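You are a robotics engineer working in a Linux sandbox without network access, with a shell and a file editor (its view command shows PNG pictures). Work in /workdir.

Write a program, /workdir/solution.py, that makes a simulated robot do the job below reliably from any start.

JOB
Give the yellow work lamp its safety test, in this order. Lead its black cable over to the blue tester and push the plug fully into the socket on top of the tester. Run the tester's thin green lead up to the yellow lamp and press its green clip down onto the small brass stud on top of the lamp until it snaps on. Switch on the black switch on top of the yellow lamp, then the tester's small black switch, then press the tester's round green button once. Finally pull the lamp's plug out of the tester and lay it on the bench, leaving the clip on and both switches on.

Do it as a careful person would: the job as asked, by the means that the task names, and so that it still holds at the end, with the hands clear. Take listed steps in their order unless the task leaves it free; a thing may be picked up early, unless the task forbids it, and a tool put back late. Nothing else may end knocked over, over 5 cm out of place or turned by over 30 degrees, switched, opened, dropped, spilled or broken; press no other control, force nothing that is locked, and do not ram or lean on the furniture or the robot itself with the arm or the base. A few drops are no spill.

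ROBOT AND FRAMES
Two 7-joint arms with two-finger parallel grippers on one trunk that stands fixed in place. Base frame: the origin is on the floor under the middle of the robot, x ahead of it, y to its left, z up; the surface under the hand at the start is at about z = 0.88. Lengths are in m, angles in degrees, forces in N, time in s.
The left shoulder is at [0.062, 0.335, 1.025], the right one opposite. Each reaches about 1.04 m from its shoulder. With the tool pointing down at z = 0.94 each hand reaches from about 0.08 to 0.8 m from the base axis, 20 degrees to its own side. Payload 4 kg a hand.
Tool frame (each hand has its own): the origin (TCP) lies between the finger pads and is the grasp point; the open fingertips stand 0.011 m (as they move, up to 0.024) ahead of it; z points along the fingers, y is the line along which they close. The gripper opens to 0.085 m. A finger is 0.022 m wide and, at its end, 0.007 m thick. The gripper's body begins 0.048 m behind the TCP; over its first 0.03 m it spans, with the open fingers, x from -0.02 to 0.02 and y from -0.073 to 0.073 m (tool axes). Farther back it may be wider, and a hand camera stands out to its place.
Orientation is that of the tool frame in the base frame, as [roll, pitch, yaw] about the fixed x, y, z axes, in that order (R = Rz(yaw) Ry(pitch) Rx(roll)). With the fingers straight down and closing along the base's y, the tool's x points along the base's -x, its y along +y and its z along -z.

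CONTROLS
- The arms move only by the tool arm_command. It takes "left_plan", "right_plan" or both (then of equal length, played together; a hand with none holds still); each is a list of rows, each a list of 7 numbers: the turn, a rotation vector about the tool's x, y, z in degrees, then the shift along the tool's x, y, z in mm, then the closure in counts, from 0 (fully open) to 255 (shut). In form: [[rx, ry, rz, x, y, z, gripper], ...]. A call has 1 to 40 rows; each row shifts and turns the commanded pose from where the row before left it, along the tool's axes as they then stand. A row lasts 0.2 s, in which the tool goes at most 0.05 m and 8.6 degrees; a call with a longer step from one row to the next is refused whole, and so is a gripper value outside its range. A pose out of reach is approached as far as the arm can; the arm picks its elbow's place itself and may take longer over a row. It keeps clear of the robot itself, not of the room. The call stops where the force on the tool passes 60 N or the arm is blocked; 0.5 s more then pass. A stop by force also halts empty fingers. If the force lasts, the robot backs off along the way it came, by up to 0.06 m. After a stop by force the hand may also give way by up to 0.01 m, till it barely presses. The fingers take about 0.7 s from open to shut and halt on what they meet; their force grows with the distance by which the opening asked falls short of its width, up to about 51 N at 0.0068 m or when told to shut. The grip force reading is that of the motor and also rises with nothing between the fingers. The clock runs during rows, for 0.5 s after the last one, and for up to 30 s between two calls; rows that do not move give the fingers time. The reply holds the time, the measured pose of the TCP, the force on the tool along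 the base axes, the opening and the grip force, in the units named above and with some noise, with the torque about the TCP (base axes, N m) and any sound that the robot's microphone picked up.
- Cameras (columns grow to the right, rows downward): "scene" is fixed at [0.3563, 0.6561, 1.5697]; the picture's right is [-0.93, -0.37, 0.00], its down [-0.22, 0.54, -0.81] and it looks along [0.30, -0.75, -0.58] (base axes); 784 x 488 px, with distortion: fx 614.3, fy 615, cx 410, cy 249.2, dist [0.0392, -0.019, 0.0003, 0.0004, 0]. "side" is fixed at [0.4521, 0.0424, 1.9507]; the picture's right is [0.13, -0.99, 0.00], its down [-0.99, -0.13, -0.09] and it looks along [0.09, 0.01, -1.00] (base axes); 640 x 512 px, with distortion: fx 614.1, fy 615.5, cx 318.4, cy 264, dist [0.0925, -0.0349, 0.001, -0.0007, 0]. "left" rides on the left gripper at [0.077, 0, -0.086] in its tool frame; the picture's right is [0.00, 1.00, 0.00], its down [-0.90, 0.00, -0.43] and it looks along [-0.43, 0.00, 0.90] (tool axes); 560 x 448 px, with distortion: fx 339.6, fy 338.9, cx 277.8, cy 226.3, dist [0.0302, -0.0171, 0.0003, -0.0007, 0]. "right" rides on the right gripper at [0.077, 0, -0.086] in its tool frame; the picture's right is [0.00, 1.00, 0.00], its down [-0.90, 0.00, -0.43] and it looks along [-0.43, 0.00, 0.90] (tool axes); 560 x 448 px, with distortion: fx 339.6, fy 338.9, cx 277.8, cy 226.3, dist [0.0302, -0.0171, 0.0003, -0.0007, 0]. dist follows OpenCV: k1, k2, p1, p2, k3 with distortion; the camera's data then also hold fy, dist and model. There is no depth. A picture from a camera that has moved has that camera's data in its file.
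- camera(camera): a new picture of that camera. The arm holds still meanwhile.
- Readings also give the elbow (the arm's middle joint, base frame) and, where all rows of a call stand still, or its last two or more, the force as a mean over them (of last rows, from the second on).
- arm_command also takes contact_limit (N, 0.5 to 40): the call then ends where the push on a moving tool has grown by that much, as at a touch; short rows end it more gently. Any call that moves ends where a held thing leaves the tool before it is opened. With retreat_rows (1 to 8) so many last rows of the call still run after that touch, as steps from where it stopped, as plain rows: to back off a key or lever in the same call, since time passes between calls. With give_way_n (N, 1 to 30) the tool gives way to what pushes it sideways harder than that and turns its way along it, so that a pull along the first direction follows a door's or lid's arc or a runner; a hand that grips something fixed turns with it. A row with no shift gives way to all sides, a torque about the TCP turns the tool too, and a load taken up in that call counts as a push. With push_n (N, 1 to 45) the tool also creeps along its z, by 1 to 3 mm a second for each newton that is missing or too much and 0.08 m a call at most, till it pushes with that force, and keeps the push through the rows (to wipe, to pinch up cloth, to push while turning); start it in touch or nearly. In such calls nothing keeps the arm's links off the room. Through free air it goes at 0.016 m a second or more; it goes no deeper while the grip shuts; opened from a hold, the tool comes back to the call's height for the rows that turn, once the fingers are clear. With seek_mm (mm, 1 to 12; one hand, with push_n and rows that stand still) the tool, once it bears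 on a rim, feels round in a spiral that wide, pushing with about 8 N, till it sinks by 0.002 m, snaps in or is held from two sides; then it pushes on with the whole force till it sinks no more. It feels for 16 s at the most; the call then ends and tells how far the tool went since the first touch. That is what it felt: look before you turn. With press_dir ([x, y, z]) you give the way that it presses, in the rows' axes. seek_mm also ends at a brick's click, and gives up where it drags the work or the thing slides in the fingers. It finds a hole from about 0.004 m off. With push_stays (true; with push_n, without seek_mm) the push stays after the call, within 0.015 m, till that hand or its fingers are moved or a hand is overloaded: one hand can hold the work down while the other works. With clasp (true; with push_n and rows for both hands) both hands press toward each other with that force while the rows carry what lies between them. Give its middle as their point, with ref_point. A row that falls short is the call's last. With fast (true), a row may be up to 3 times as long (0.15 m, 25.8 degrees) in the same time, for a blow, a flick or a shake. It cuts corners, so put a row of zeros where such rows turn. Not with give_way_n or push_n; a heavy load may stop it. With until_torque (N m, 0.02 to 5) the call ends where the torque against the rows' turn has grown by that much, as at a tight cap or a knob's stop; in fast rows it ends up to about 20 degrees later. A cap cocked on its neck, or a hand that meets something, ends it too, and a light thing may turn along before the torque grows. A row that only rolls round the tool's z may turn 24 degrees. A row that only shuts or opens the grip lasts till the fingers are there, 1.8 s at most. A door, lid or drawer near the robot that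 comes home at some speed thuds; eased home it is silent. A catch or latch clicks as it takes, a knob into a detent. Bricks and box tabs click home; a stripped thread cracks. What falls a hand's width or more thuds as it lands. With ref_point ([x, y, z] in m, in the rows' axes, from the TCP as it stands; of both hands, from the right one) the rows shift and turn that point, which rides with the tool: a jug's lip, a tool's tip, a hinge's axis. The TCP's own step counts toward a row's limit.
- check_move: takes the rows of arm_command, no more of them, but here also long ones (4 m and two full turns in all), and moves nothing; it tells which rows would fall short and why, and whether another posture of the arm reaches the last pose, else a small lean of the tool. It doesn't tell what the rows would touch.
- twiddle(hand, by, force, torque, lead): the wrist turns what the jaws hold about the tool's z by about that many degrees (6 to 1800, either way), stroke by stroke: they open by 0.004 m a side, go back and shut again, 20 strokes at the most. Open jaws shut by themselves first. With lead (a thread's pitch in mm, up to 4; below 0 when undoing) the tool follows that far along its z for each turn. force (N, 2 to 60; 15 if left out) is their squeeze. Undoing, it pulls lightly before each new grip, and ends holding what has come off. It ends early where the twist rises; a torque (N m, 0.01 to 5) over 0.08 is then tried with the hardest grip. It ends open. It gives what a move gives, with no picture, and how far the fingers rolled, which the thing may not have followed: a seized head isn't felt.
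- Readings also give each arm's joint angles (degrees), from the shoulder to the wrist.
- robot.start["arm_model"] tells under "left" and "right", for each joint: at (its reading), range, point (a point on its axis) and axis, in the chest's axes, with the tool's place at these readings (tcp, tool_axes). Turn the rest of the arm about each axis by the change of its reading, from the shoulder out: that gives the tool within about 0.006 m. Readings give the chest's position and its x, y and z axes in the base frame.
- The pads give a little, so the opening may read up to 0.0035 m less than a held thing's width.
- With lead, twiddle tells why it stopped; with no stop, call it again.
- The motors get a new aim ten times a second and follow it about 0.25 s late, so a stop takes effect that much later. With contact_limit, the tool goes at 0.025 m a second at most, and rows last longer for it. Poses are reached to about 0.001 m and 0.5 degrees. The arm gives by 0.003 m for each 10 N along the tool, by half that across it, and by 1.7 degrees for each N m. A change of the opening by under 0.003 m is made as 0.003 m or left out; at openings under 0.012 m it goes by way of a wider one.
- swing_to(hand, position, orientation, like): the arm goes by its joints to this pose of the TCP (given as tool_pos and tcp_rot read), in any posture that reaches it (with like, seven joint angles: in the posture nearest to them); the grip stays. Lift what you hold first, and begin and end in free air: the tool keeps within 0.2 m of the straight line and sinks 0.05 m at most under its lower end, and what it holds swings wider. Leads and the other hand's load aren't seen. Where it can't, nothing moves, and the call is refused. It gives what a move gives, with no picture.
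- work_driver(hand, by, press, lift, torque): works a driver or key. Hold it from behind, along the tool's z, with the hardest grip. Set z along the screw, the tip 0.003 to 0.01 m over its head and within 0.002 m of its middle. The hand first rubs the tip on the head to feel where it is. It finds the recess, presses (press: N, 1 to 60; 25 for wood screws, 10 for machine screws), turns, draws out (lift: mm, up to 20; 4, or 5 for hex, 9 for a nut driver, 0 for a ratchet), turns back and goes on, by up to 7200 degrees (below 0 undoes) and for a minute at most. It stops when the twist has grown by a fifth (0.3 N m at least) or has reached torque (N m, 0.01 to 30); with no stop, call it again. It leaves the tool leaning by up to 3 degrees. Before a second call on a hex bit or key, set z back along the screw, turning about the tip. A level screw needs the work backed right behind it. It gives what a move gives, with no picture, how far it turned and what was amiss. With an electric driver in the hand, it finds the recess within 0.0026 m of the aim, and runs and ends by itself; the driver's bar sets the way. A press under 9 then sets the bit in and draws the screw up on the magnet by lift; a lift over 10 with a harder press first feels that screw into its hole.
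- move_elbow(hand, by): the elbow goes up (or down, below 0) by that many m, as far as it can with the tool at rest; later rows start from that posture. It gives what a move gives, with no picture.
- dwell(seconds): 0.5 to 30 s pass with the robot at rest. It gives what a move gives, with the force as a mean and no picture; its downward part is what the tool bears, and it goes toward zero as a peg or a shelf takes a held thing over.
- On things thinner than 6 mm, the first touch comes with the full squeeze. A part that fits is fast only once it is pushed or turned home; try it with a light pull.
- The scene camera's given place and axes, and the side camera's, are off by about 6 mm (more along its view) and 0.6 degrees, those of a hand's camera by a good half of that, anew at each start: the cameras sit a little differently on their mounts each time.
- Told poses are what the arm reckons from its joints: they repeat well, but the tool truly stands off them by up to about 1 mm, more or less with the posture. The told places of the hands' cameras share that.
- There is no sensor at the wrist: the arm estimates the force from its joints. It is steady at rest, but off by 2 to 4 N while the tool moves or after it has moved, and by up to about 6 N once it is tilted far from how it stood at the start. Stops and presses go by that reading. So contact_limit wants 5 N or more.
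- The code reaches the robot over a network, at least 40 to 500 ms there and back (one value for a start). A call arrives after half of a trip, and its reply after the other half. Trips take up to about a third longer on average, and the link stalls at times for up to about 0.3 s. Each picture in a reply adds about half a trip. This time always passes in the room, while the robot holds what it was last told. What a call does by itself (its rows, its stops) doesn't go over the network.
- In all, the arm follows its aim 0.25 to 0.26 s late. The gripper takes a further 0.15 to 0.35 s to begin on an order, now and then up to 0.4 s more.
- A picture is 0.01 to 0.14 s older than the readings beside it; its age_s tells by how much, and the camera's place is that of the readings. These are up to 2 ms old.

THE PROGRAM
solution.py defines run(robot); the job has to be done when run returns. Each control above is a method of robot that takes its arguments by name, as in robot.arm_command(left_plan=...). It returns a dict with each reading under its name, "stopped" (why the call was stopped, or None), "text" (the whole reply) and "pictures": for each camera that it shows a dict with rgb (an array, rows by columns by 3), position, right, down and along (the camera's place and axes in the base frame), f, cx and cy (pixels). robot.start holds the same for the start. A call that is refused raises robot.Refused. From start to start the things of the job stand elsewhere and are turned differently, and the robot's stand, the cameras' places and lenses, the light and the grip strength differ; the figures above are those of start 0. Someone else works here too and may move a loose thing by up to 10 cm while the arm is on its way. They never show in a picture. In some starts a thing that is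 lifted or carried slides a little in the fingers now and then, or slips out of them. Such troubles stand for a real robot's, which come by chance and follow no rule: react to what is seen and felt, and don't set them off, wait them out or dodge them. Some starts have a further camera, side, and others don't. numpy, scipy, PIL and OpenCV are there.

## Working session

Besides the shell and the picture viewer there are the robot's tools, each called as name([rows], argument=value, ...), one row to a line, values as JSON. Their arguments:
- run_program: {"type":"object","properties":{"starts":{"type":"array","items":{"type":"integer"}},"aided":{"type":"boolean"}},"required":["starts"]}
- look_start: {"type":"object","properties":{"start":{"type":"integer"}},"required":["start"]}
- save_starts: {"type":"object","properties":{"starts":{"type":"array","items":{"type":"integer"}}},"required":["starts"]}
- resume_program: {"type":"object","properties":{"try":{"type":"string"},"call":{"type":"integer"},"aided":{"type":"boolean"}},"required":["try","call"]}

Start 0 reads:
time_s: 0.0
left_tool_pos: [0.3237, 0.1911, 1.2801]
left_tcp_rot: [-180.0, 0.0, 180.0]
left_wrist_force: [0.0, 0.0, 0.0]
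left_ft_torque: [0.0, 0.0, 0.0]
left_width: 0.0853
left_grip_force: 0.0
left_joint angles: [25.8, 2.6, -1.8, 60.1, 0.1, 117.3, 152.4]
left_elbow: [0.0789, 0.3267, 1.4452]
right_tool_pos: [0.3737, -0.3355, 1.1292]
right_tcp_rot: [179.9, 0.0, 180.0]
right_wrist_force: [0.0, 0.0, 0.0]
right_ft_torque: [0.0, 0.0, 0.0]
right_width: 0.0853
right_grip_force: 0.1
right_joint angles: [-107.8, -17.9, -80.0, 89.9, -17.8, 93.2, -152.7]
right_elbow: [0.0909, -0.1981, 1.423]
chest position: [-0.0002, -0.0002, 1.0249]
chest axes: [[1.0, 0.0, 0.0], [0.0, 1.0, 0.0], [0.0, 0.0, 1.0]]
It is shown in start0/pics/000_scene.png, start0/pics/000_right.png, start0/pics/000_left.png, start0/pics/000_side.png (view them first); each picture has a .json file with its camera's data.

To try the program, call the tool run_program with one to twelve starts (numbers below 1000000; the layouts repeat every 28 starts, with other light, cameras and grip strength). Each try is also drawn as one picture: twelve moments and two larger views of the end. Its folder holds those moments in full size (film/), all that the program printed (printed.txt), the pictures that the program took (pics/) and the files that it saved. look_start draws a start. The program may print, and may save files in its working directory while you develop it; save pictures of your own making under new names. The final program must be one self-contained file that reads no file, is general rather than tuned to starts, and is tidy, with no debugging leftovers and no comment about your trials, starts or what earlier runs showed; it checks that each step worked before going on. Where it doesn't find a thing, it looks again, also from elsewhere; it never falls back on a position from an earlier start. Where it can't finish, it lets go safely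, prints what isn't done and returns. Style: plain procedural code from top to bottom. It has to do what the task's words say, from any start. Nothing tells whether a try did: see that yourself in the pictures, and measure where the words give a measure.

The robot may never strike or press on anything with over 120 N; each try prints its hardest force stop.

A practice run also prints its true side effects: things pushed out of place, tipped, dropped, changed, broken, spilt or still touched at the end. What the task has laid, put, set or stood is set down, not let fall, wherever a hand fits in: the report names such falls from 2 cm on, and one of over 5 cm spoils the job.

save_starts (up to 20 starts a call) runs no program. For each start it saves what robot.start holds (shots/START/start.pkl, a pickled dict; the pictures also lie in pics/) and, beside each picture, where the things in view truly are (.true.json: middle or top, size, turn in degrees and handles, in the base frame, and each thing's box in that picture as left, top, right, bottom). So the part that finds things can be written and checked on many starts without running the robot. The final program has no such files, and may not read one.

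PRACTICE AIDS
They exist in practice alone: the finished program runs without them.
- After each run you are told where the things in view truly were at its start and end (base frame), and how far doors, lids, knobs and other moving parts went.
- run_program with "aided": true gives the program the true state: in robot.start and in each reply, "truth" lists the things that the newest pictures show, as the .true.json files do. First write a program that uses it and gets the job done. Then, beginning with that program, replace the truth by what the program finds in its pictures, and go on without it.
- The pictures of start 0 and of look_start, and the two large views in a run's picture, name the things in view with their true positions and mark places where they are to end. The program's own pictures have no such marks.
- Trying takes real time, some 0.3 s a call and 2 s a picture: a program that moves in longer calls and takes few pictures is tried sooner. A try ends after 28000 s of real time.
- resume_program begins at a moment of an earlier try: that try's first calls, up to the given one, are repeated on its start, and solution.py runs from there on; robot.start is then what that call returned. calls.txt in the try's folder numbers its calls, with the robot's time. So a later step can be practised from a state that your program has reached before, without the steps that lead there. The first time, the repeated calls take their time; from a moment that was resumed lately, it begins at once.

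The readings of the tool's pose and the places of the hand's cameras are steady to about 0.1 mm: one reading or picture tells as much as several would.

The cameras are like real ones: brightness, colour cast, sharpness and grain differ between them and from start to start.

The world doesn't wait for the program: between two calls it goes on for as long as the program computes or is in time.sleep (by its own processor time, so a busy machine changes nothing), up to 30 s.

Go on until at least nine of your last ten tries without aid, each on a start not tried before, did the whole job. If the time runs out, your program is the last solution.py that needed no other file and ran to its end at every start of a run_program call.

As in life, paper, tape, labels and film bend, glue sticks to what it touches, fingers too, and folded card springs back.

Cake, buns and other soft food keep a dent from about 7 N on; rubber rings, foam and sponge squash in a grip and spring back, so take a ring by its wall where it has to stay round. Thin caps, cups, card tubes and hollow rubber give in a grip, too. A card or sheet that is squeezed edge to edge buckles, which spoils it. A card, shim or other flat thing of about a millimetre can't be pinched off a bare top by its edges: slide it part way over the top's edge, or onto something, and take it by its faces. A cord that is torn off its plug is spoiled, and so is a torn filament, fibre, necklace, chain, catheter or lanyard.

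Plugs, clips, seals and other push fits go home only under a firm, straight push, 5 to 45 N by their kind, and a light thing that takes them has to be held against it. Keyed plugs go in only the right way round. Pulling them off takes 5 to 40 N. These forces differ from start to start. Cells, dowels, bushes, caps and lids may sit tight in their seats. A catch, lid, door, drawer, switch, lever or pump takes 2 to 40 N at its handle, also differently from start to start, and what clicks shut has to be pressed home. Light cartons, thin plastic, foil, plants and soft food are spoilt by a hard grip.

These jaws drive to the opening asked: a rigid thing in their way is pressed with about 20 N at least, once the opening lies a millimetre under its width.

```bash
cd /workdir; ls -laR . | head -60; nproc; free -g; python3 -c "import numpy, scipy, cv2, PIL; print(numpy.__version__, scipy.__version__, cv2.__version__, PIL.__version__)"; pip list 2>/dev/null
```

```text
.:
total 16
drwxr-xr-x  4 agent agent 4096 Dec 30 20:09 .
drwxr-xr-x 22 root  root  4096 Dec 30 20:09 ..
drwxr-xr-x  2 agent agent 4096 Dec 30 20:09 pics
drwxr-xr-x  3 agent agent 4096 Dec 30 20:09 start0

./pics:
total 8
drwxr-xr-x 2 agent agent 4096 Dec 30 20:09 .
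drwxr-xr-x 4 agent agent 4096 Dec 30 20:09 ..

./start0:
total 12
drwxr-xr-x 3 agent agent 4096 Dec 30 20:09 .
drwxr-xr-x 4 agent agent 4096 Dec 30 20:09 ..
drwxr-xr-x 2 agent agent 4096 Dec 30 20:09 pics

./start0/pics:
total 1852
drwxr-xr-x 2 agent agent   4096 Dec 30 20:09 .
drwxr-xr-x 3 agent agent   4096 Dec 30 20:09 ..
-rw-r--r-- 1 agent agent    272 Jan  1  1970 000_left.json
-rw-r--r-- 1 agent agent 352905 Jan  1  1970 000_left.png
-rw-r--r-- 1 agent agent    271 Jan  1  1970 000_right.json
-rw-r--r-- 1 agent agent 365350 Jan  1  1970 000_right.png
-rw-r--r-- 1 agent agent    276 Jan  1  1970 000_scene.json
-rw-r--r-- 1 agent agent 598311 Jan  1  1970 000_scene.png
-rw-r--r-- 1 agent agent    275 Jan  1  1970 000_side.json
-rw-r--r-- 1 agent agent 543616 Jan  1  1970 000_side.png
2
               total        used        free      shared  buff/cache   available
Mem:               3           0           3           0           0           3
Swap:              0           0           0
2.3.5 1.16.1 4.12.0 12.3.0
```

View /workdir/start0/pics/000_scene.png

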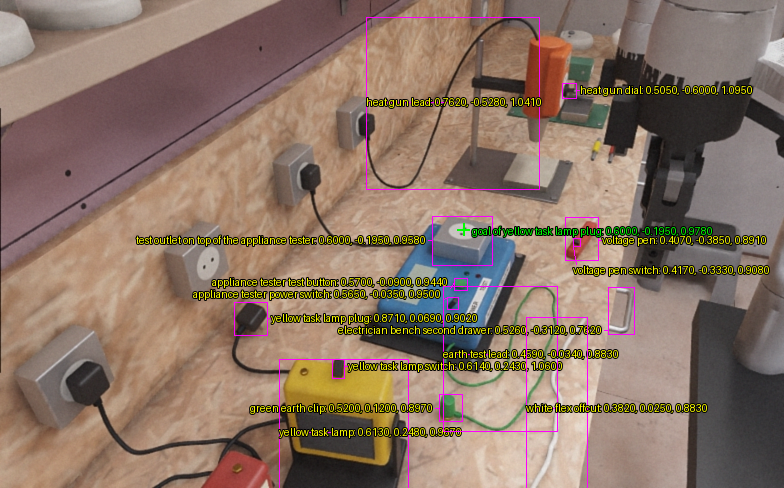

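View /workdir/start0/pics/000_right.png

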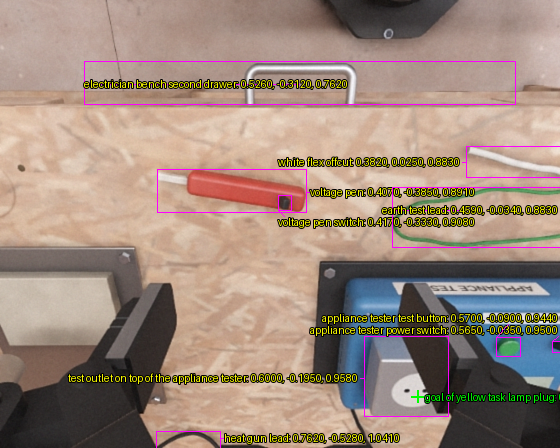

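View /workdir/start0/pics/000_left.png

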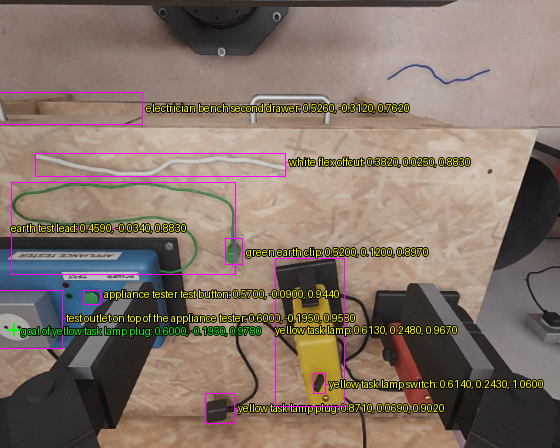

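View /workdir/start0/pics/000_side.png

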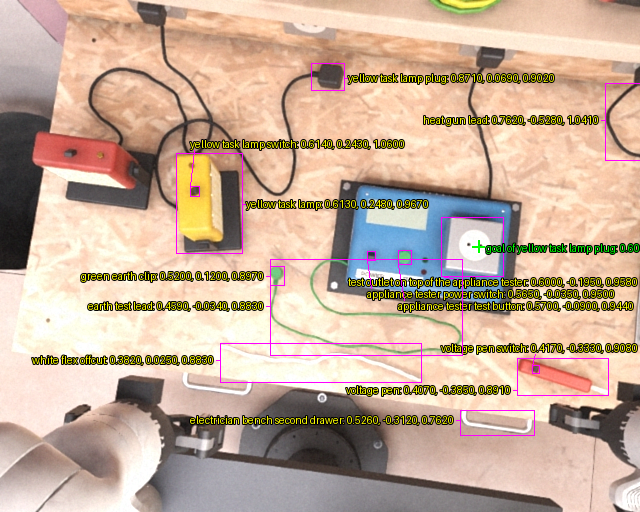

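save_starts(starts=[0,1,2,3,4,5,6,7,8,9,10,11,12,13,14,15,16,17,18,19])

```text
shots/0: start.pkl, pics/000_scene.true.json, pics/000_right.true.json, pics/000_left.true.json, pics/000_side.true.json
shots/1: start.pkl, pics/000_scene.true.json, pics/000_right.true.json, pics/000_left.true.json, pics/000_side.true.json
shots/2: start.pkl, pics/000_scene.true.json, pics/000_right.true.json, pics/000_left.true.json, pics/000_side.true.json
shots/3: start.pkl, pics/000_scene.true.json, pics/000_right.true.json, pics/000_left.true.json, pics/000_side.true.json
shots/4: start.pkl, pics/000_scene.true.json, pics/000_right.true.json, pics/000_left.true.json, pics/000_side.true.json
shots/5: start.pkl, pics/000_scene.true.json, pics/000_right.true.json, pics/000_left.true.json, pics/000_side.true.json
shots/6: start.pkl, pics/000_scene.true.json, pics/000_right.true.json, pics/000_left.true.json, pics/000_side.true.json
shots/7: start.pkl, pics/000_scene.true.json, pics/000_right.true.json, pics/000_left.true.json, pics/000_side.true.json
shots/8: start.pkl, pics/000_scene.true.json, pics/000_right.true.json, pics/000_left.true.json, pics/000_side.true.json
shots/9: start.pkl, pics/000_scene.true.json, pics/000_right.true.json, pics/000_left.true.json, pics/000_side.true.json
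shots/10: start.pkl, pics/000_scene.true.json, pics/000_right.true.json, pics/000_left.true.json, pics/000_side.true.json
shots/11: start.pkl, pics/000_scene.true.json, pics/000_right.true.json, pics/000_left.true.json, pics/000_side.true.json
shots/12: start.pkl, pics/000_scene.true.json, pics/000_right.true.json, pics/000_left.true.json, pics/000_side.true.json
shots/13: start.pkl, pics/000_scene.true.json, pics/000_right.true.json, pics/000_left.true.json, pics/000_side.true.json
shots/14: start.pkl, pics/000_scene.true.json, pics/000_right.true.json, pics/000_left.true.json, pics/000_side.true.json
shots/15: start.pkl, pics/000_scene.true.json, pics/000_right.true.json, pics/000_left.true.json, pics/000_side.true.json
shots/16: start.pkl, pics/000_scene.true.json, pics/000_right.true.json, pics/000_left.true.json, pics/000_side.true.json
shots/17: start.pkl, pics/000_scene.true.json, pics/000_right.true.json, pics/000_left.true.json, pics/000_side.true.json
shots/18: start.pkl, pics/000_scene.true.json, pics/000_right.true.json, pics/000_left.true.json, pics/000_side.true.json
shots/19: start.pkl, pics/000_scene.true.json, pics/000_right.true.json, pics/000_left.true.json, pics/000_side.true.json
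```

```bash
cd /workdir; cat start0/pics/*.json
```

```text
{"position": [0.2472, 0.192, 1.3651], "right": [0.001, 1.0, -0.0013], "down": [0.9018, -0.0004, 0.432], "along": [0.432, -0.0016, -0.9018], "f": 339.6, "cx": 277.8, "cy": 226.3, "fy": 338.9, "dist": [0.0302, -0.0171, 0.0003, -0.0007, 0], "model": "radial", "age_s": 0.052}{"position": [0.2967, -0.3362, 1.2143], "right": [0.0007, 1.0, 0.001], "down": [0.902, -0.001, 0.4316], "along": [0.4316, 0.0006, -0.902], "f": 339.6, "cx": 277.8, "cy": 226.3, "fy": 338.9, "dist": [0.0302, -0.0171, 0.0003, -0.0007, 0], "model": "radial", "age_s": 0.038}{"position": [0.3563, 0.6561, 1.5697], "right": [-0.9275, -0.3738, 0.0], "down": [-0.2182, 0.5413, -0.8121], "along": [0.3036, -0.7532, -0.5836], "f": 614.3, "cx": 410.0, "cy": 249.2, "fy": 615.0, "dist": [0.0392, -0.019, 0.0003, 0.0004, 0], "model": "radial", "age_s": 0.041}{"position": [0.4521, 0.0424, 1.9507], "right": [0.1293, -0.9916, 0.0], "down": [-0.9876, -0.1288, -0.0893], "along": [0.0886, 0.0116, -0.996], "f": 614.1, "cx": 318.4, "cy": 264.0, "fy": 615.5, "dist": [0.0925, -0.0349, 0.001, -0.0007, 0], "model": "radial", "age_s": 0.037}
```

```bash
cd /workdir; ls shots/0 shots/0/pics; cat shots/0/pics/000_side.true.json; echo; python3 -c "
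import pickle
s=pickle.load(open('shots/0/start.pkl','rb'))
for k,v in s.items():
    if k=='pictures':
        for n,p in v.items(): print(n,{a:(b.shape if hasattr(b,'shape') and a=='rgb' else b) for a,b in p.items()})
    else: print(k,repr(v))
"
```

```text
shots/0:
pics
start.pkl

shots/0/pics:
000_left.json
000_left.png
000_left.true.json
000_right.json
000_right.png
000_right.true.json
000_scene.json
000_scene.png
000_scene.true.json
000_side.json
000_side.png
000_side.true.json
{"time_s": 0.0, "things": [{"name": "yellow task lamp plug", "centre": [0.871, 0.069, 0.902], "size": [0.036, 0.04, 0.045], "yaw": 174.0, "tilt": 15, "foot_top_z": [0.875, 0.929], "box": [311, 63, 344, 90]}, {"name": "test outlet on top of the appliance tester", "centre": [0.6, -0.195, 0.958], "size": [0.084, 0.084, 0.035], "yaw": 90.0, "tilt": 0, "foot_top_z": [0.94, 0.975], "box": [441, 217, 503, 276]}, {"name": "yellow task lamp", "centre": [0.613, 0.248, 0.967], "size": [0.154, 0.1, 0.174], "yaw": 11.0, "tilt": 0, "foot_top_z": [0.88, 1.054], "box": [176, 153, 242, 253]}, {"name": "yellow task lamp switch", "centre": [0.614, 0.243, 1.06], "handles": [[0.614, 0.24, 1.065]], "moves": "turns", "axis": [-0.98, -0.18, 0.0], "pivot": [0.613, 0.248, 1.051], "now": -0.0, "shut_open": [0.0, 60.0], "box": [190, 186, 199, 196]}, {"name": "appliance tester power switch", "centre": [0.565, -0.035, 0.95], "handles": [[0.562, -0.035, 0.955]], "moves": "turns", "axis": [0.0, 1.0, 0.0], "pivot": [0.57, -0.035, 0.941], "now": -0.0, "shut_open": [0.0, 60.0], "box": [367, 251, 375, 260]}, {"name": "appliance tester test button", "centre": [0.57, -0.09, 0.944], "handles": [[0.57, -0.09, 0.948]], "moves": "slides", "axis": [0.0, 0.0, -1.0], "now": -0.0, "shut_open": [0.0, 0.004], "box": [398, 250, 411, 264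]}, {"name": "voltage pen switch", "centre": [0.417, -0.333, 0.908], "handles": [[0.417, -0.331, 0.911]], "moves": "turns", "axis": [0.98, -0.17, 0.0], "pivot": [0.416, -0.336, 0.902], "now": -0.0, "shut_open": [0.0, 60.0], "box": [532, 365, 539, 373]}, {"name": "voltage pen", "centre": [0.407, -0.385, 0.891], "size": [0.024, 0.15, 0.022], "yaw": 170.0, "tilt": 0, "foot_top_z": [0.88, 0.902], "box": [517, 358, 608, 395]}, {"name": "heat gun dial", "centre": [0.505, -0.6, 1.095], "handles": [[0.498, -0.6, 1.095]], "moves": "turns", "axis": [1.0, 0.0, 0.0], "pivot": [0.515, -0.6, 1.095], "now": 0.0, "shut_open": [0.0, 120.0]}, {"name": "earth test lead", "centre": [0.459, -0.034, 0.883], "corners": [[0.435, -0.2, 0.882], [0.46, -0.207, 0.882], [0.502, 0.12, 0.888], [0.445, 0.118, 0.882]], "top_z": 0.9, "box": [270, 259, 462, 355]}, {"name": "electrician bench second drawer", "centre": [0.526, -0.312, 0.762], "handles": [[0.298, -0.312, 0.79]], "moves": "slides", "axis": [-1.0, 0.0, 0.0], "now": 0.0, "shut_open": [0.0, 0.34], "box": [460, 410, 534, 435]}, {"name": "white flex offcut", "centre": [0.382, 0.025, 0.883], "corners": [[0.385, 0.2, 0.883], [0.37, -0.15, 0.883], [0.37, -0.15, 0.883], [0.385, 0.2, 0.883]], "top_z": 0.883, "box": [220, 343, 421, 382]}, {"name": "green earth clip", "centre": [0.52, 0.12, 0.897], "size": [0.024, 0.024, 0.034], "yaw": -90.0, "tilt": 0, "foot_top_z": [0.88, 0.914], "box": [270, 266, 284, 285]}, {"name": "heat gun lead", "centre": [0.762, -0.528, 1.041], "corners": [[0.58, -0.6, 1.19], [0.592, -0.603, 1.208], [0.883, -0.412, 0.996], [0.865, -0.403, 0.935]], "top_z": 1.228, "box": [605, 83, 654, 160]}]}
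stopped None
text 'time_s: 0.0\nleft_tool_pos: [0.3237, 0.1911, 1.2801]\nleft_tcp_rot: [-180.0, 0.0, 180.0]\nleft_wrist_force: [0.0, 0.0, 0.0]\nleft_ft_torque: [0.0, 0.0, 0.0]\nleft_width: 0.0853\nleft_grip_force: 0.0\nleft_joint angles: [25.8, 2.6, -1.8, 60.1, 0.1, 117.3, 152.4]\nleft_elbow: [0.0789, 0.3267, 1.4452]\nright_tool_pos: [0.3737, -0.3355, 1.1292]\nright_tcp_rot: [179.9, 0.0, 180.0]\nright_wrist_force: [0.0, 0.0, 0.0]\nright_ft_torque: [0.0, 0.0, 0.0]\nright_width: 0.0853\nright_grip_force: 0.1\nright_joint angles: [-107.8, -17.9, -80.0, 89.9, -17.8, 93.2, -152.7]\nright_elbow: [0.0909, -0.1981, 1.423]\nchest position: [-0.0002, -0.0002, 1.0249]\nchest axes: [[1.0, 0.0, 0.0], [0.0, 1.0, 0.0], [0.0, 0.0, 1.0]]'
time_s 0.0
left_tool_pos [0.3237, 0.1911, 1.2801]
left_tcp_rot [-180.0, 0.0, 180.0]
left_wrist_force [0.0, 0.0, 0.0]
left_ft_torque [0.0, 0.0, 0.0]
left_width 0.0853
left_grip_force 0.0
left_joint angles [25.8, 2.6, -1.8, 60.1, 0.1, 117.3, 152.4]
left_elbow [0.0789, 0.3267, 1.4452]
right_tool_pos [0.3737, -0.3355, 1.1292]
right_tcp_rot [179.9, 0.0, 180.0]
right_wrist_force [0.0, 0.0, 0.0]
right_ft_torque [0.0, 0.0, 0.0]
right_width 0.0853
right_grip_force 0.1
right_joint angles [-107.8, -17.9, -80.0, 89.9, -17.8, 93.2, -152.7]
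right_elbow [0.0909, -0.1981, 1.423]
chest position [-0.0002, -0.0002, 1.0249]
chest axes [[1.0, 0.0, 0.0], [0.0, 1.0, 0.0], [0.0, 0.0, 1.0]]
scene {'position': array([0.3563, 0.6561, 1.5697]), 'right': array([-0.9275, -0.3738,  0.    ]), 'down': array([-0.2182,  0.5413, -0.8121]), 'along': array([ 0.3036, -0.7532, -0.5836]), 'f': 614.3, 'cx': 410.0, 'cy': 249.2, 'fy': 615.0, 'dist': array([ 0.0392, -0.019 ,  0.0003,  0.0004,  0.    ]), 'model': 'radial', 'age_s': 0.041, 'rgb': (488, 784, 3)}
right {'position': array([ 0.2967, -0.3362,  1.2143]), 'right': array([7.e-04, 1.e+00, 1.e-03]), 'down': array([ 0.902 , -0.001 ,  0.4316]), 'along': array([ 4.316e-01,  6.000e-04, -9.020e-01]), 'f': 339.6, 'cx': 277.8, 'cy': 226.3, 'fy': 338.9, 'dist': array([ 0.0302, -0.0171,  0.0003, -0.0007,  0.    ]), 'model': 'radial', 'age_s': 0.038, 'rgb': (448, 560, 3)}
left {'position': array([0.2472, 0.192 , 1.3651]), 'right': array([ 0.001 ,  1.    , -0.0013]), 'down': array([ 9.018e-01, -4.000e-04,  4.320e-01]), 'along': array([ 0.432 , -0.0016, -0.9018]), 'f': 339.6, 'cx': 277.8, 'cy': 226.3, 'fy': 338.9, 'dist': array([ 0.0302, -0.0171,  0.0003, -0.0007,  0.    ]), 'model': 'radial', 'age_s': 0.052, 'rgb': (448, 560, 3)}
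side {'position': array([0.4521, 0.0424, 1.9507]), 'right': array([ 0.1293, -0.9916,  0.    ]), 'down': array([-0.9876, -0.1288, -0.0893]), 'along': array([ 0.0886,  0.0116, -0.996 ]), 'f': 614.1, 'cx': 318.4, 'cy': 264.0, 'fy': 615.5, 'dist': array([ 0.0925, -0.0349,  0.001 , -0.0007,  0.    ]), 'model': 'radial', 'age_s': 0.037, 'rgb': (512, 640, 3)}
arm_model {'left': {'at': [25.83, 2.58, -1.81, 60.09, 0.08, 117.27, 152.43], 'range': [[-175.0, 175.0], [-126.0, 126.0], [-175.0, 175.0], [2.0, 145.0], [-175.0, 175.0], [-117.0, 117.0], [-175.0, 175.0]], 'point': [[0.06, 0.33, -0.1284], [0.0623, 0.3348, 0.0], [0.0736, 0.3364, 0.2102], [0.0792, 0.3267, 0.4203], [0.2403, 0.2352, 0.516], [0.3237, 0.1915, 0.5647], [0.3237, 0.1912, 0.3972]], 'axis': [[0.0, 0.0, -1.0], [0.4357, 0.9001, 0.0], [0.0405, -0.0196, 0.999], [0.464, 0.8859, -0.0014], [0.7873, -0.4116, 0.4591], [0.4634, 0.8862, -0.0001], [0.0008, -0.0006, -1.0]], 'slides': [False, False, False, False, False, False, False], 'tcp': [0.3238, 0.1911, 0.2552], 'tool_axes': [[-1.0, 0.0007, -0.0008], [0.0007, 1.0, -0.0006], [0.0008, -0.0006, -1.0]]}, 'right': {'at': [-107.82, -17.91, -80.04, 89.88, -17.76, 93.19, -152.75], 'range': [[-175.0, 175.0], [-126.0, 126.0], [-175.0, 175.0], [2.0, 145.0], [-175.0, 175.0], [-117.0, 117.0], [-175.0, 175.0]], 'point': [[0.06, -0.33, -0.1284], [0.0549, -0.3284, 0.0], [0.0686, -0.2648, 0.2002], [0.0913, -0.1978, 0.3984], [0.2792, -0.2878, 0.408], [0.3733, -0.3361, 0.4138], [0.3734, -0.3357, 0.2464]], 'axis': [[0.0, 0.0, 1.0], [0.952, -0.3061, 0.0], [-0.0941, -0.2928, -0.9515], [0.4515, 0.8393, -0.303], [-0.8875, 0.4575, -0.0552], [0.4581, 0.8889, 0.0017], [-0.0003, -0.0018, 1.0]], 'slides': [False, False, False, False, False, False, False], 'tcp': [0.3734, -0.3354, 0.1043], 'tool_axes': [[-1.0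, 0.0002, -0.0003], [0.0002, 1.0, 0.0018], [0.0003, 0.0018, -1.0]]}}
```

save_starts(starts=[20,21,22,23,24,25,26,27,28,29,30,31,32,33,34,35,36,37,38,39])

```text
shots/20: start.pkl, pics/000_scene.true.json, pics/000_right.true.json, pics/000_left.true.json, pics/000_side.true.json
shots/21: start.pkl, pics/000_scene.true.json, pics/000_right.true.json, pics/000_left.true.json, pics/000_side.true.json
shots/22: start.pkl, pics/000_scene.true.json, pics/000_right.true.json, pics/000_left.true.json, pics/000_side.true.json
shots/23: start.pkl, pics/000_scene.true.json, pics/000_right.true.json, pics/000_left.true.json, pics/000_side.true.json
shots/24: start.pkl, pics/000_scene.true.json, pics/000_right.true.json, pics/000_left.true.json, pics/000_side.true.json
shots/25: start.pkl, pics/000_scene.true.json, pics/000_right.true.json, pics/000_left.true.json, pics/000_side.true.json
shots/26: start.pkl, pics/000_scene.true.json, pics/000_right.true.json, pics/000_left.true.json, pics/000_side.true.json
shots/27: start.pkl, pics/000_scene.true.json, pics/000_right.true.json, pics/000_left.true.json, pics/000_side.true.json
shots/28: start.pkl, pics/000_scene.true.json, pics/000_right.true.json, pics/000_left.true.json, pics/000_side.true.json
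shots/29: start.pkl, pics/000_scene.true.json, pics/000_right.true.json, pics/000_left.true.json, pics/000_side.true.json
shots/30: start.pkl, pics/000_scene.true.json, pics/000_right.true.json, pics/000_left.true.json, pics/000_side.true.json
shots/31: start.pkl, pics/000_scene.true.json, pics/000_right.true.json, pics/000_left.true.json, pics/000_side.true.json
shots/32: start.pkl, pics/000_scene.true.json, pics/000_right.true.json, pics/000_left.true.json, pics/000_side.true.json
shots/33: start.pkl, pics/000_scene.true.json, pics/000_right.true.json, pics/000_left.true.json, pics/000_side.true.json
shots/34: start.pkl, pics/000_scene.true.json, pics/000_right.true.json, pics/000_left.true.json, pics/000_side.true.json
shots/35: start.pkl, pics/000_scene.true.json, pics/000_right.true.json, pics/000_left.true.json, pics/000_side.true.json
shots/36: start.pkl, pics/000_scene.true.json, pics/000_right.true.json, pics/000_left.true.json, pics/000_side.true.json
shots/37: start.pkl, pics/000_scene.true.json, pics/000_right.true.json, pics/000_left.true.json, pics/000_side.true.json
shots/38: start.pkl, pics/000_scene.true.json, pics/000_right.true.json, pics/000_left.true.json, pics/000_side.true.json
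shots/39: start.pkl, pics/000_scene.true.json, pics/000_right.true.json, pics/000_left.true.json, pics/000_side.true.json
```

```bash
cd /workdir; ls; ls shots; mkdir -p dev; cat > dev/summ.py <<'E'
import pickle, json, glob, os, numpy as np
def truth(s):
    T={}
    for f in glob.glob(f'/workdir/shots/{s}/pics/*.true.json'):
        for t in json.load(open(f))['things']:
            T.setdefault(t['name'],t)
    return T
if __name__=='__main__':
    names={}
    for s in sorted(int(x) for x in os.listdir('/workdir/shots')):
        T=truth(s)
        for n in T: names[n]=names.get(n,0)+1
        st=pickle.load(open(f'/workdir/shots/{s}/start.pkl','rb'))
        def g(n,*ks):
            return [T[n].get(k) for k in ks] if n in T else None
        print(s,list(st['pictures']),st['left_tool_pos'],st['right_tool_pos'])
        print('   plug',g('yellow task lamp plug','centre','yaw','tilt','foot_top_z'),'out',g('test outlet on top of the appliance tester','centre','yaw'))
        print('   lamp',g('yellow task lamp','centre','yaw'),'clip',g('green earth clip','centre','yaw','tilt'))
    print(names)
E
python3 dev/summ.py
```

```text
pics
shots
start0
0
1
10
11
12
13
14
15
16
17
18
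19
2
20
21
22
23
24
25
26
27
28
29
3
30
31
32
33
34
35
36
37
38
39
4
5
6
7
8
9
0 ['scene', 'right', 'left', 'side'] [0.3237, 0.1911, 1.2801] [0.3737, -0.3355, 1.1292]
   plug [[0.871, 0.069, 0.902], 174.0, 15, [0.875, 0.929]] out [[0.6, -0.195, 0.958], 90.0]
   lamp [[0.613, 0.248, 0.967], 11.0] clip [[0.52, 0.12, 0.897], -90.0, 0]
1 ['scene', 'right', 'left', 'side'] [0.326, 0.1861, 1.2797] [0.3733, -0.3359, 1.1292]
   plug [[0.926, 0.038, 0.902], -175.0, 1, [0.88, 0.925]] out [[0.65, -0.195, 0.958], 90.0]
   lamp [[0.545, 0.397, 0.967], 105.0] clip None
2 ['scene', 'right', 'left', 'side'] [0.3179, 0.2026, 1.2799] [0.3733, -0.3353, 1.129]
   plug [[0.744, 0.128, 0.902], 169.0, 3, [0.879, 0.926]] out [[0.55, -0.195, 0.958], 90.0]
   lamp [[0.548, 0.254, 0.967], -26.0] clip [[0.47, 0.12, 0.897], -90.0, 0]
3 ['scene', 'right', 'left', 'side'] [0.3091, 0.2143, 1.2799] [0.3733, -0.3356, 1.1292]
   plug [[0.685, 0.065, 0.902], -36.0, 1, [0.88, 0.925]] out [[0.55, -0.195, 0.958], 90.0]
   lamp [[0.598, 0.276, 0.967], 106.0] clip [[0.459, 0.117, 0.897], -94.0, 0]
4 ['scene', 'right', 'left', 'side'] [0.3246, 0.1902, 1.2801] [0.3728, -0.335, 1.1293]
   plug [[0.752, 0.047, 0.902], 173.0, 1, [0.88, 0.925]] out [[0.55, -0.145, 0.958], 90.0]
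   lamp [[0.614, 0.165, 0.967], -173.0] clip [[0.47, 0.17, 0.897], -90.0, 0]
5 ['scene', 'right', 'left', 'side'] [0.329, 0.1825, 1.28] [0.3738, -0.3353, 1.1293]
   plug [[0.786, -0.051, 0.902], -103.0, 2, [0.879, 0.926]] out [[0.55, -0.245, 0.958], 90.0]
   lamp [[0.434, 0.33, 0.967], -139.0] clip [[0.47, 0.07, 0.897], -90.0, 0]
6 ['scene', 'right', 'left', 'side'] [0.308, 0.2156, 1.2795] [0.374, -0.3352, 1.129]
   plug [[0.901, 0.158, 0.901], -162.0, 20, [0.873, 0.93]] out [[0.65, -0.195, 0.958], 90.0]
   lamp [[0.494, 0.356, 0.967], -163.0] clip None
7 ['scene', 'right', 'left', 'side'] [0.3006, 0.2265, 1.2801] [0.3736, -0.3352, 1.1293]
   plug [[0.822, 0.161, 0.902], -116.0, 0, [0.88, 0.925]] out [[0.55, -0.195, 0.958], 90.0]
   lamp [[0.55, 0.272, 0.967], 169.0] clip [[0.47, 0.12, 0.897], -90.0, 0]
8 ['scene', 'right', 'left', 'side'] [0.3221, 0.1943, 1.2797] [0.3733, -0.3348, 1.1287]
   plug [[0.879, 0.124, 0.902], 178.0, 17, [0.874, 0.93]] out [[0.65, -0.195, 0.958], 90.0]
   lamp [[0.539, 0.28, 0.967], 72.0] clip None
9 ['scene', 'right', 'left', 'side'] [0.3055, 0.2194, 1.2797] [0.3735, -0.3357, 1.1294]
   plug [[0.708, 0.065, 0.9], 81.0, 27, [0.871, 0.929]] out [[0.65, -0.195, 0.958], 90.0]
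   lamp [[0.503, 0.35, 0.967], 1.0] clip None
10 ['scene', 'right', 'left', 'side'] [0.3369, 0.1673, 1.279] [0.3377, -0.1661, 1.2793]
   plug [[0.792, -0.186, 0.9], -58.0, 27, [0.871, 0.929]] out [[0.6, -0.245, 0.958], 90.0]
   lamp [[0.555, 0.208, 0.967], 13.0] clip [[0.52, 0.07, 0.897], -90.0, 0]
11 ['scene', 'right', 'left', 'side'] [0.3735, 0.335, 1.1297] [0.3737, -0.3356, 1.1293]
   plug [[0.918, -0.083, 0.902], -173.0, 2, [0.879, 0.926]] out [[0.65, -0.245, 0.958], 90.0]
   lamp [[0.882, 0.081, 0.967], 83.0] clip [[0.57, 0.07, 0.897], -90.0, 0]
12 ['scene', 'right', 'left', 'side'] [0.2891, 0.2403, 1.2793] [0.3734, -0.3356, 1.1291]
   plug [[0.788, 0.187, 0.902], 7.0, 2, [0.879, 0.926]] out [[0.55, -0.145, 0.958], 90.0]
   lamp [[0.628, 0.284, 0.967], 110.0] clip [[0.47, 0.17, 0.897], -90.0, 0]
13 ['scene', 'right', 'left', 'side'] [0.3315, 0.1779, 1.2797] [0.3735, -0.3353, 1.1289]
   plug [[0.706, -0.009, 0.901], 52.0, 18, [0.874, 0.929]] out [[0.55, -0.195, 0.958], 90.0]
   lamp [[0.61, 0.126, 0.967], 88.0] clip [[0.47, 0.12, 0.897], -90.0, 0]
14 ['scene', 'right', 'left', 'side'] [0.3735, 0.335, 1.1294] [0.3427, -0.1548, 1.279]
   plug [[0.794, -0.053, 0.902], 81.0, 16, [0.875, 0.929]] out [[0.65, -0.245, 0.958], 90.0]
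   lamp [[0.696, 0.152, 0.967], 108.0] clip [[0.57, 0.07, 0.897], -90.0, 0]
15 ['scene', 'right', 'left', 'side'] [0.3441, 0.1517, 1.2787] [0.3734, -0.3357, 1.1293]
   plug [[0.796, 0.187, 0.902], -40.0, 1, [0.88, 0.925]] out [[0.6, -0.245, 0.958], 90.0]
   lamp [[0.718, 0.075, 0.967], 167.0] clip [[0.52, 0.07, 0.897], -90.0, 0]
16 ['scene', 'right', 'left', 'side'] [0.3385, 0.1645, 1.2795] [0.3433, -0.1531, 1.2792]
   plug [[0.748, 0.105, 0.902], 11.0, 0, [0.88, 0.925]] out [[0.65, -0.195, 0.958], 90.0]
   lamp [[0.867, 0.073, 0.967], 110.0] clip [[0.57, 0.12, 0.897], -90.0, 0]
17 ['scene', 'right', 'left', 'side'] [0.3194, 0.1988, 1.2799] [0.3733, -0.3358, 1.1293]
   plug [[0.797, 0.086, 0.902], 80.0, 1, [0.88, 0.925]] out [[0.55, -0.195, 0.958], 90.0]
   lamp [[0.553, 0.233, 0.967], -173.0] clip [[0.47, 0.12, 0.897], -90.0, 0]
18 ['scene', 'right', 'left', 'side'] [0.3335, 0.1738, 1.2798] [0.3738, -0.3353, 1.1293]
   plug [[0.904, -0.046, 0.902], 156.0, 17, [0.874, 0.931]] out [[0.65, -0.195, 0.958], 90.0]
   lamp [[0.55, 0.278, 0.967], 0.0] clip None
19 ['scene', 'right', 'left', 'side'] [0.3248, 0.1893, 1.2797] [0.3731, -0.3354, 1.1291]
   plug [[0.792, 0.241, 0.902], 73.0, 8, [0.877, 0.927]] out [[0.55, -0.195, 0.958], 90.0]
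   lamp [[0.746, 0.103, 0.967], -162.0] clip [[0.47, 0.12, 0.897], -90.0, 0]
20 ['scene', 'right', 'left', 'side'] [0.3734, 0.3353, 1.1291] [0.3205, -0.1969, 1.2795]
   plug [[0.742, 0.139, 0.898], -145.0, 70, [0.874, 0.923]] out [[0.55, -0.245, 0.958], 90.0]
   lamp [[0.765, 0.007, 0.967], -55.0] clip [[0.47, 0.07, 0.897], -90.0, 0]
21 ['scene', 'right', 'left', 'side'] [0.3242, 0.1899, 1.2793] [0.3737, -0.3356, 1.1293]
   plug [[0.813, -0.071, 0.902], 161.0, 12, [0.876, 0.928]] out [[0.55, -0.195, 0.958], 90.0]
   lamp [[0.409, 0.338, 0.967], 9.0] clip [[0.47, 0.12, 0.897], -90.0, 0]
22 ['scene', 'right', 'left', 'side'] [0.3737, 0.3351, 1.1294] [0.3737, -0.3353, 1.1302]
   plug [[0.833, -0.133, 0.902], -99.0, 1, [0.88, 0.925]] out [[0.6, -0.195, 0.958], 90.0]
   lamp [[0.846, 0.197, 0.967], -6.0] clip [[0.52, 0.12, 0.897], -90.0, 0]
23 ['scene', 'right', 'left', 'side'] [0.299, 0.2281, 1.2791] [0.3734, -0.3355, 1.1292]
   plug [[0.782, -0.098, 0.902], -144.0, 8, [0.877, 0.927]] out [[0.6, -0.195, 0.958], 90.0]
   lamp [[0.477, 0.39, 0.967], 109.0] clip None
24 ['scene', 'right', 'left', 'side'] [0.3229, 0.1922, 1.2797] [0.3735, -0.3353, 1.1295]
   plug [[0.875, -0.052, 0.902], -24.0, 7, [0.878, 0.927]] out [[0.6, -0.195, 0.958], 90.0]
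   lamp [[0.664, 0.236, 0.967], 126.0] clip [[0.52, 0.12, 0.897], -90.0, 0]
25 ['scene', 'right', 'left', 'side'] [0.3734, 0.3354, 1.1292] [0.3735, -0.3353, 1.1291]
   plug [[0.9, -0.088, 0.902], -109.0, 0, [0.88, 0.925]] out [[0.65, -0.245, 0.958], 90.0]
   lamp [[0.526, 0.259, 0.967], 91.0] clip [[0.57, 0.07, 0.897], -90.0, 0]
26 ['scene', 'right', 'left', 'side'] [0.3737, 0.3347, 1.1291] [0.3732, -0.3355, 1.1291]
   plug [[0.735, 0.128, 0.902], -115.0, 2, [0.879, 0.926]] out [[0.55, -0.245, 0.958], 90.0]
   lamp [[0.529, 0.165, 0.967], -178.0] clip [[0.47, 0.07, 0.897], -90.0, 0]
27 ['scene', 'right', 'left', 'side'] [0.3142, 0.2066, 1.2799] [0.3729, -0.3356, 1.1289]
   plug [[0.865, 0.073, 0.902], 24.0, 7, [0.877, 0.927]] out [[0.6, -0.195, 0.958], 90.0]
   lamp [[0.498, 0.218, 0.967], 169.0] clip [[0.52, 0.12, 0.897], -90.0, 0]
28 ['scene', 'right', 'left', 'side'] [0.3231, 0.1922, 1.2806] [0.3734, -0.3359, 1.1292]
   plug [[0.871, 0.069, 0.902], 174.0, 15, [0.875, 0.929]] out [[0.6, -0.195, 0.958], 90.0]
   lamp [[0.613, 0.248, 0.967], 11.0] clip [[0.52, 0.12, 0.897], -90.0, 0]
29 ['scene', 'right', 'left', 'side'] [0.3154, 0.2053, 1.2799] [0.3734, -0.3353, 1.1296]
   plug [[0.926, 0.038, 0.902], -175.0, 1, [0.88, 0.925]] out [[0.65, -0.195, 0.958], 90.0]
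   lamp [[0.545, 0.397, 0.967], 105.0] clip None
30 ['scene', 'right', 'left', 'side'] [0.3393, 0.1617, 1.2791] [0.3735, -0.3354, 1.129]
   plug [[0.744, 0.128, 0.902], 169.0, 3, [0.879, 0.926]] out [[0.55, -0.195, 0.958], 90.0]
   lamp [[0.548, 0.254, 0.967], -26.0] clip [[0.47, 0.12, 0.897], -90.0, 0]
31 ['scene', 'right', 'left', 'side'] [0.3256, 0.189, 1.2796] [0.3736, -0.3355, 1.1291]
   plug [[0.685, 0.065, 0.902], -36.0, 1, [0.88, 0.925]] out [[0.55, -0.195, 0.958], 90.0]
   lamp [[0.598, 0.276, 0.967], 106.0] clip [[0.459, 0.117, 0.897], -94.0, 0]
32 ['scene', 'right', 'left', 'side'] [0.335, 0.171, 1.2793] [0.3728, -0.3355, 1.129]
   plug [[0.752, 0.047, 0.902], 173.0, 1, [0.88, 0.925]] out [[0.55, -0.145, 0.958], 90.0]
   lamp [[0.614, 0.165, 0.967], -173.0] clip [[0.47, 0.17, 0.897], -90.0, 0]
33 ['scene', 'right', 'left', 'side'] [0.3131, 0.2088, 1.2797] [0.3734, -0.3354, 1.1291]
   plug [[0.786, -0.051, 0.902], -103.0, 2, [0.879, 0.926]] out [[0.55, -0.245, 0.958], 90.0]
   lamp [[0.434, 0.33, 0.967], -139.0] clip [[0.47, 0.07, 0.897], -90.0, 0]
34 ['scene', 'right', 'left', 'side'] [0.3268, 0.1876, 1.2793] [0.3734, -0.3355, 1.1291]
   plug [[0.901, 0.158, 0.901], -162.0, 20, [0.873, 0.93]] out [[0.65, -0.195, 0.958], 90.0]
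   lamp [[0.494, 0.356, 0.967], -163.0] clip None
35 ['scene', 'right', 'left', 'side'] [0.3279, 0.1844, 1.2798] [0.3725, -0.3354, 1.1285]
   plug [[0.822, 0.161, 0.902], -116.0, 0, [0.88, 0.925]] out [[0.55, -0.195, 0.958], 90.0]
   lamp [[0.55, 0.272, 0.967], 169.0] clip [[0.47, 0.12, 0.897], -90.0, 0]
36 ['scene', 'right', 'left', 'side'] [0.3182, 0.2011, 1.2794] [0.3733, -0.3351, 1.1288]
   plug [[0.879, 0.124, 0.902], 178.0, 17, [0.874, 0.93]] out [[0.65, -0.195, 0.958], 90.0]
   lamp [[0.539, 0.28, 0.967], 72.0] clip None
37 ['scene', 'right', 'left', 'side'] [0.3108, 0.212, 1.2802] [0.3733, -0.3356, 1.1294]
   plug [[0.708, 0.065, 0.9], 81.0, 27, [0.871, 0.929]] out [[0.65, -0.195, 0.958], 90.0]
   lamp [[0.503, 0.35, 0.967], 1.0] clip None
38 ['scene', 'right', 'left', 'side'] [0.3342, 0.172, 1.279] [0.3419, -0.157, 1.2795]
   plug [[0.792, -0.186, 0.9], -58.0, 27, [0.871, 0.929]] out [[0.6, -0.245, 0.958], 90.0]
   lamp [[0.555, 0.208, 0.967], 13.0] clip [[0.52, 0.07, 0.897], -90.0, 0]
39 ['scene', 'right', 'left', 'side'] [0.3739, 0.3351, 1.1292] [0.3366, -0.1679, 1.2794]
   plug [[0.918, -0.083, 0.902], -173.0, 2, [0.879, 0.926]] out [[0.65, -0.245, 0.958], 90.0]
   lamp [[0.882, 0.081, 0.967], 83.0] clip [[0.57, 0.07, 0.897], -90.0, 0]
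{'yellow task lamp plug': 40, 'test outlet on top of the appliance tester': 40, 'yellow task lamp': 40, 'yellow task lamp switch': 40, 'appliance tester power switch': 40, 'appliance tester test button': 40, 'voltage pen switch': 39, 'voltage pen': 34, 'heat gun dial': 18, 'earth test lead': 40, 'electrician bench second drawer': 34, 'white flex offcut': 40, 'green earth clip': 30, 'heat gun lead': 21, 'red task lamp switch': 23, 'ceiling rose': 12, 'hank of earth sleeving': 3, 'red task lamp': 7, 'electrician bench first drawer': 3, 'yellow task lamp lead': 3, 'red task lamp lead': 1}
```

```bash
cd /workdir; cat > dev/mont.py <<'E'
import pickle, sys, numpy as np, cv2
def mont(imgs, cols, out, labels=None):
    h=max(i.shape[0] for i in imgs); w=max(i.shape[1] for i in imgs)
    rows=(len(imgs)+cols-1)//cols
    M=np.zeros((rows*h,cols*w,3),np.uint8)
    for k,i in enumerate(imgs):
        r,c=divmod(k,cols); M[r*h:r*h+i.shape[0],c*w:c*w+i.shape[1]]=i
        if labels: cv2.putText(M,str(labels[k]),(c*w+4,r*h+18),cv2.FONT_HERSHEY_SIMPLEX,0.6,(255,0,255),2)
    cv2.imwrite(out,M[...,::-1])
if __name__=='__main__':
    cam=sys.argv[1]; ss=[int(x) for x in sys.argv[3:]]
    imgs=[pickle.load(open(f'/workdir/shots/{s}/start.pkl','rb'))['pictures'][cam]['rgb'] for s in ss]
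    mont(imgs,3,sys.argv[2],ss)
E
mkdir -p /tmp/v; python3 dev/mont.py side /tmp/v/a.png 1 2 3 4 5 6 7 8 9;  python3 dev/mont.py side /tmp/v/b.png 10 11 12 13 14 15 16 17 18; python3 dev/mont.py side /tmp/v/c.png 19 20 21 22 23 24 25 26 27
```

```text
(no output)
```

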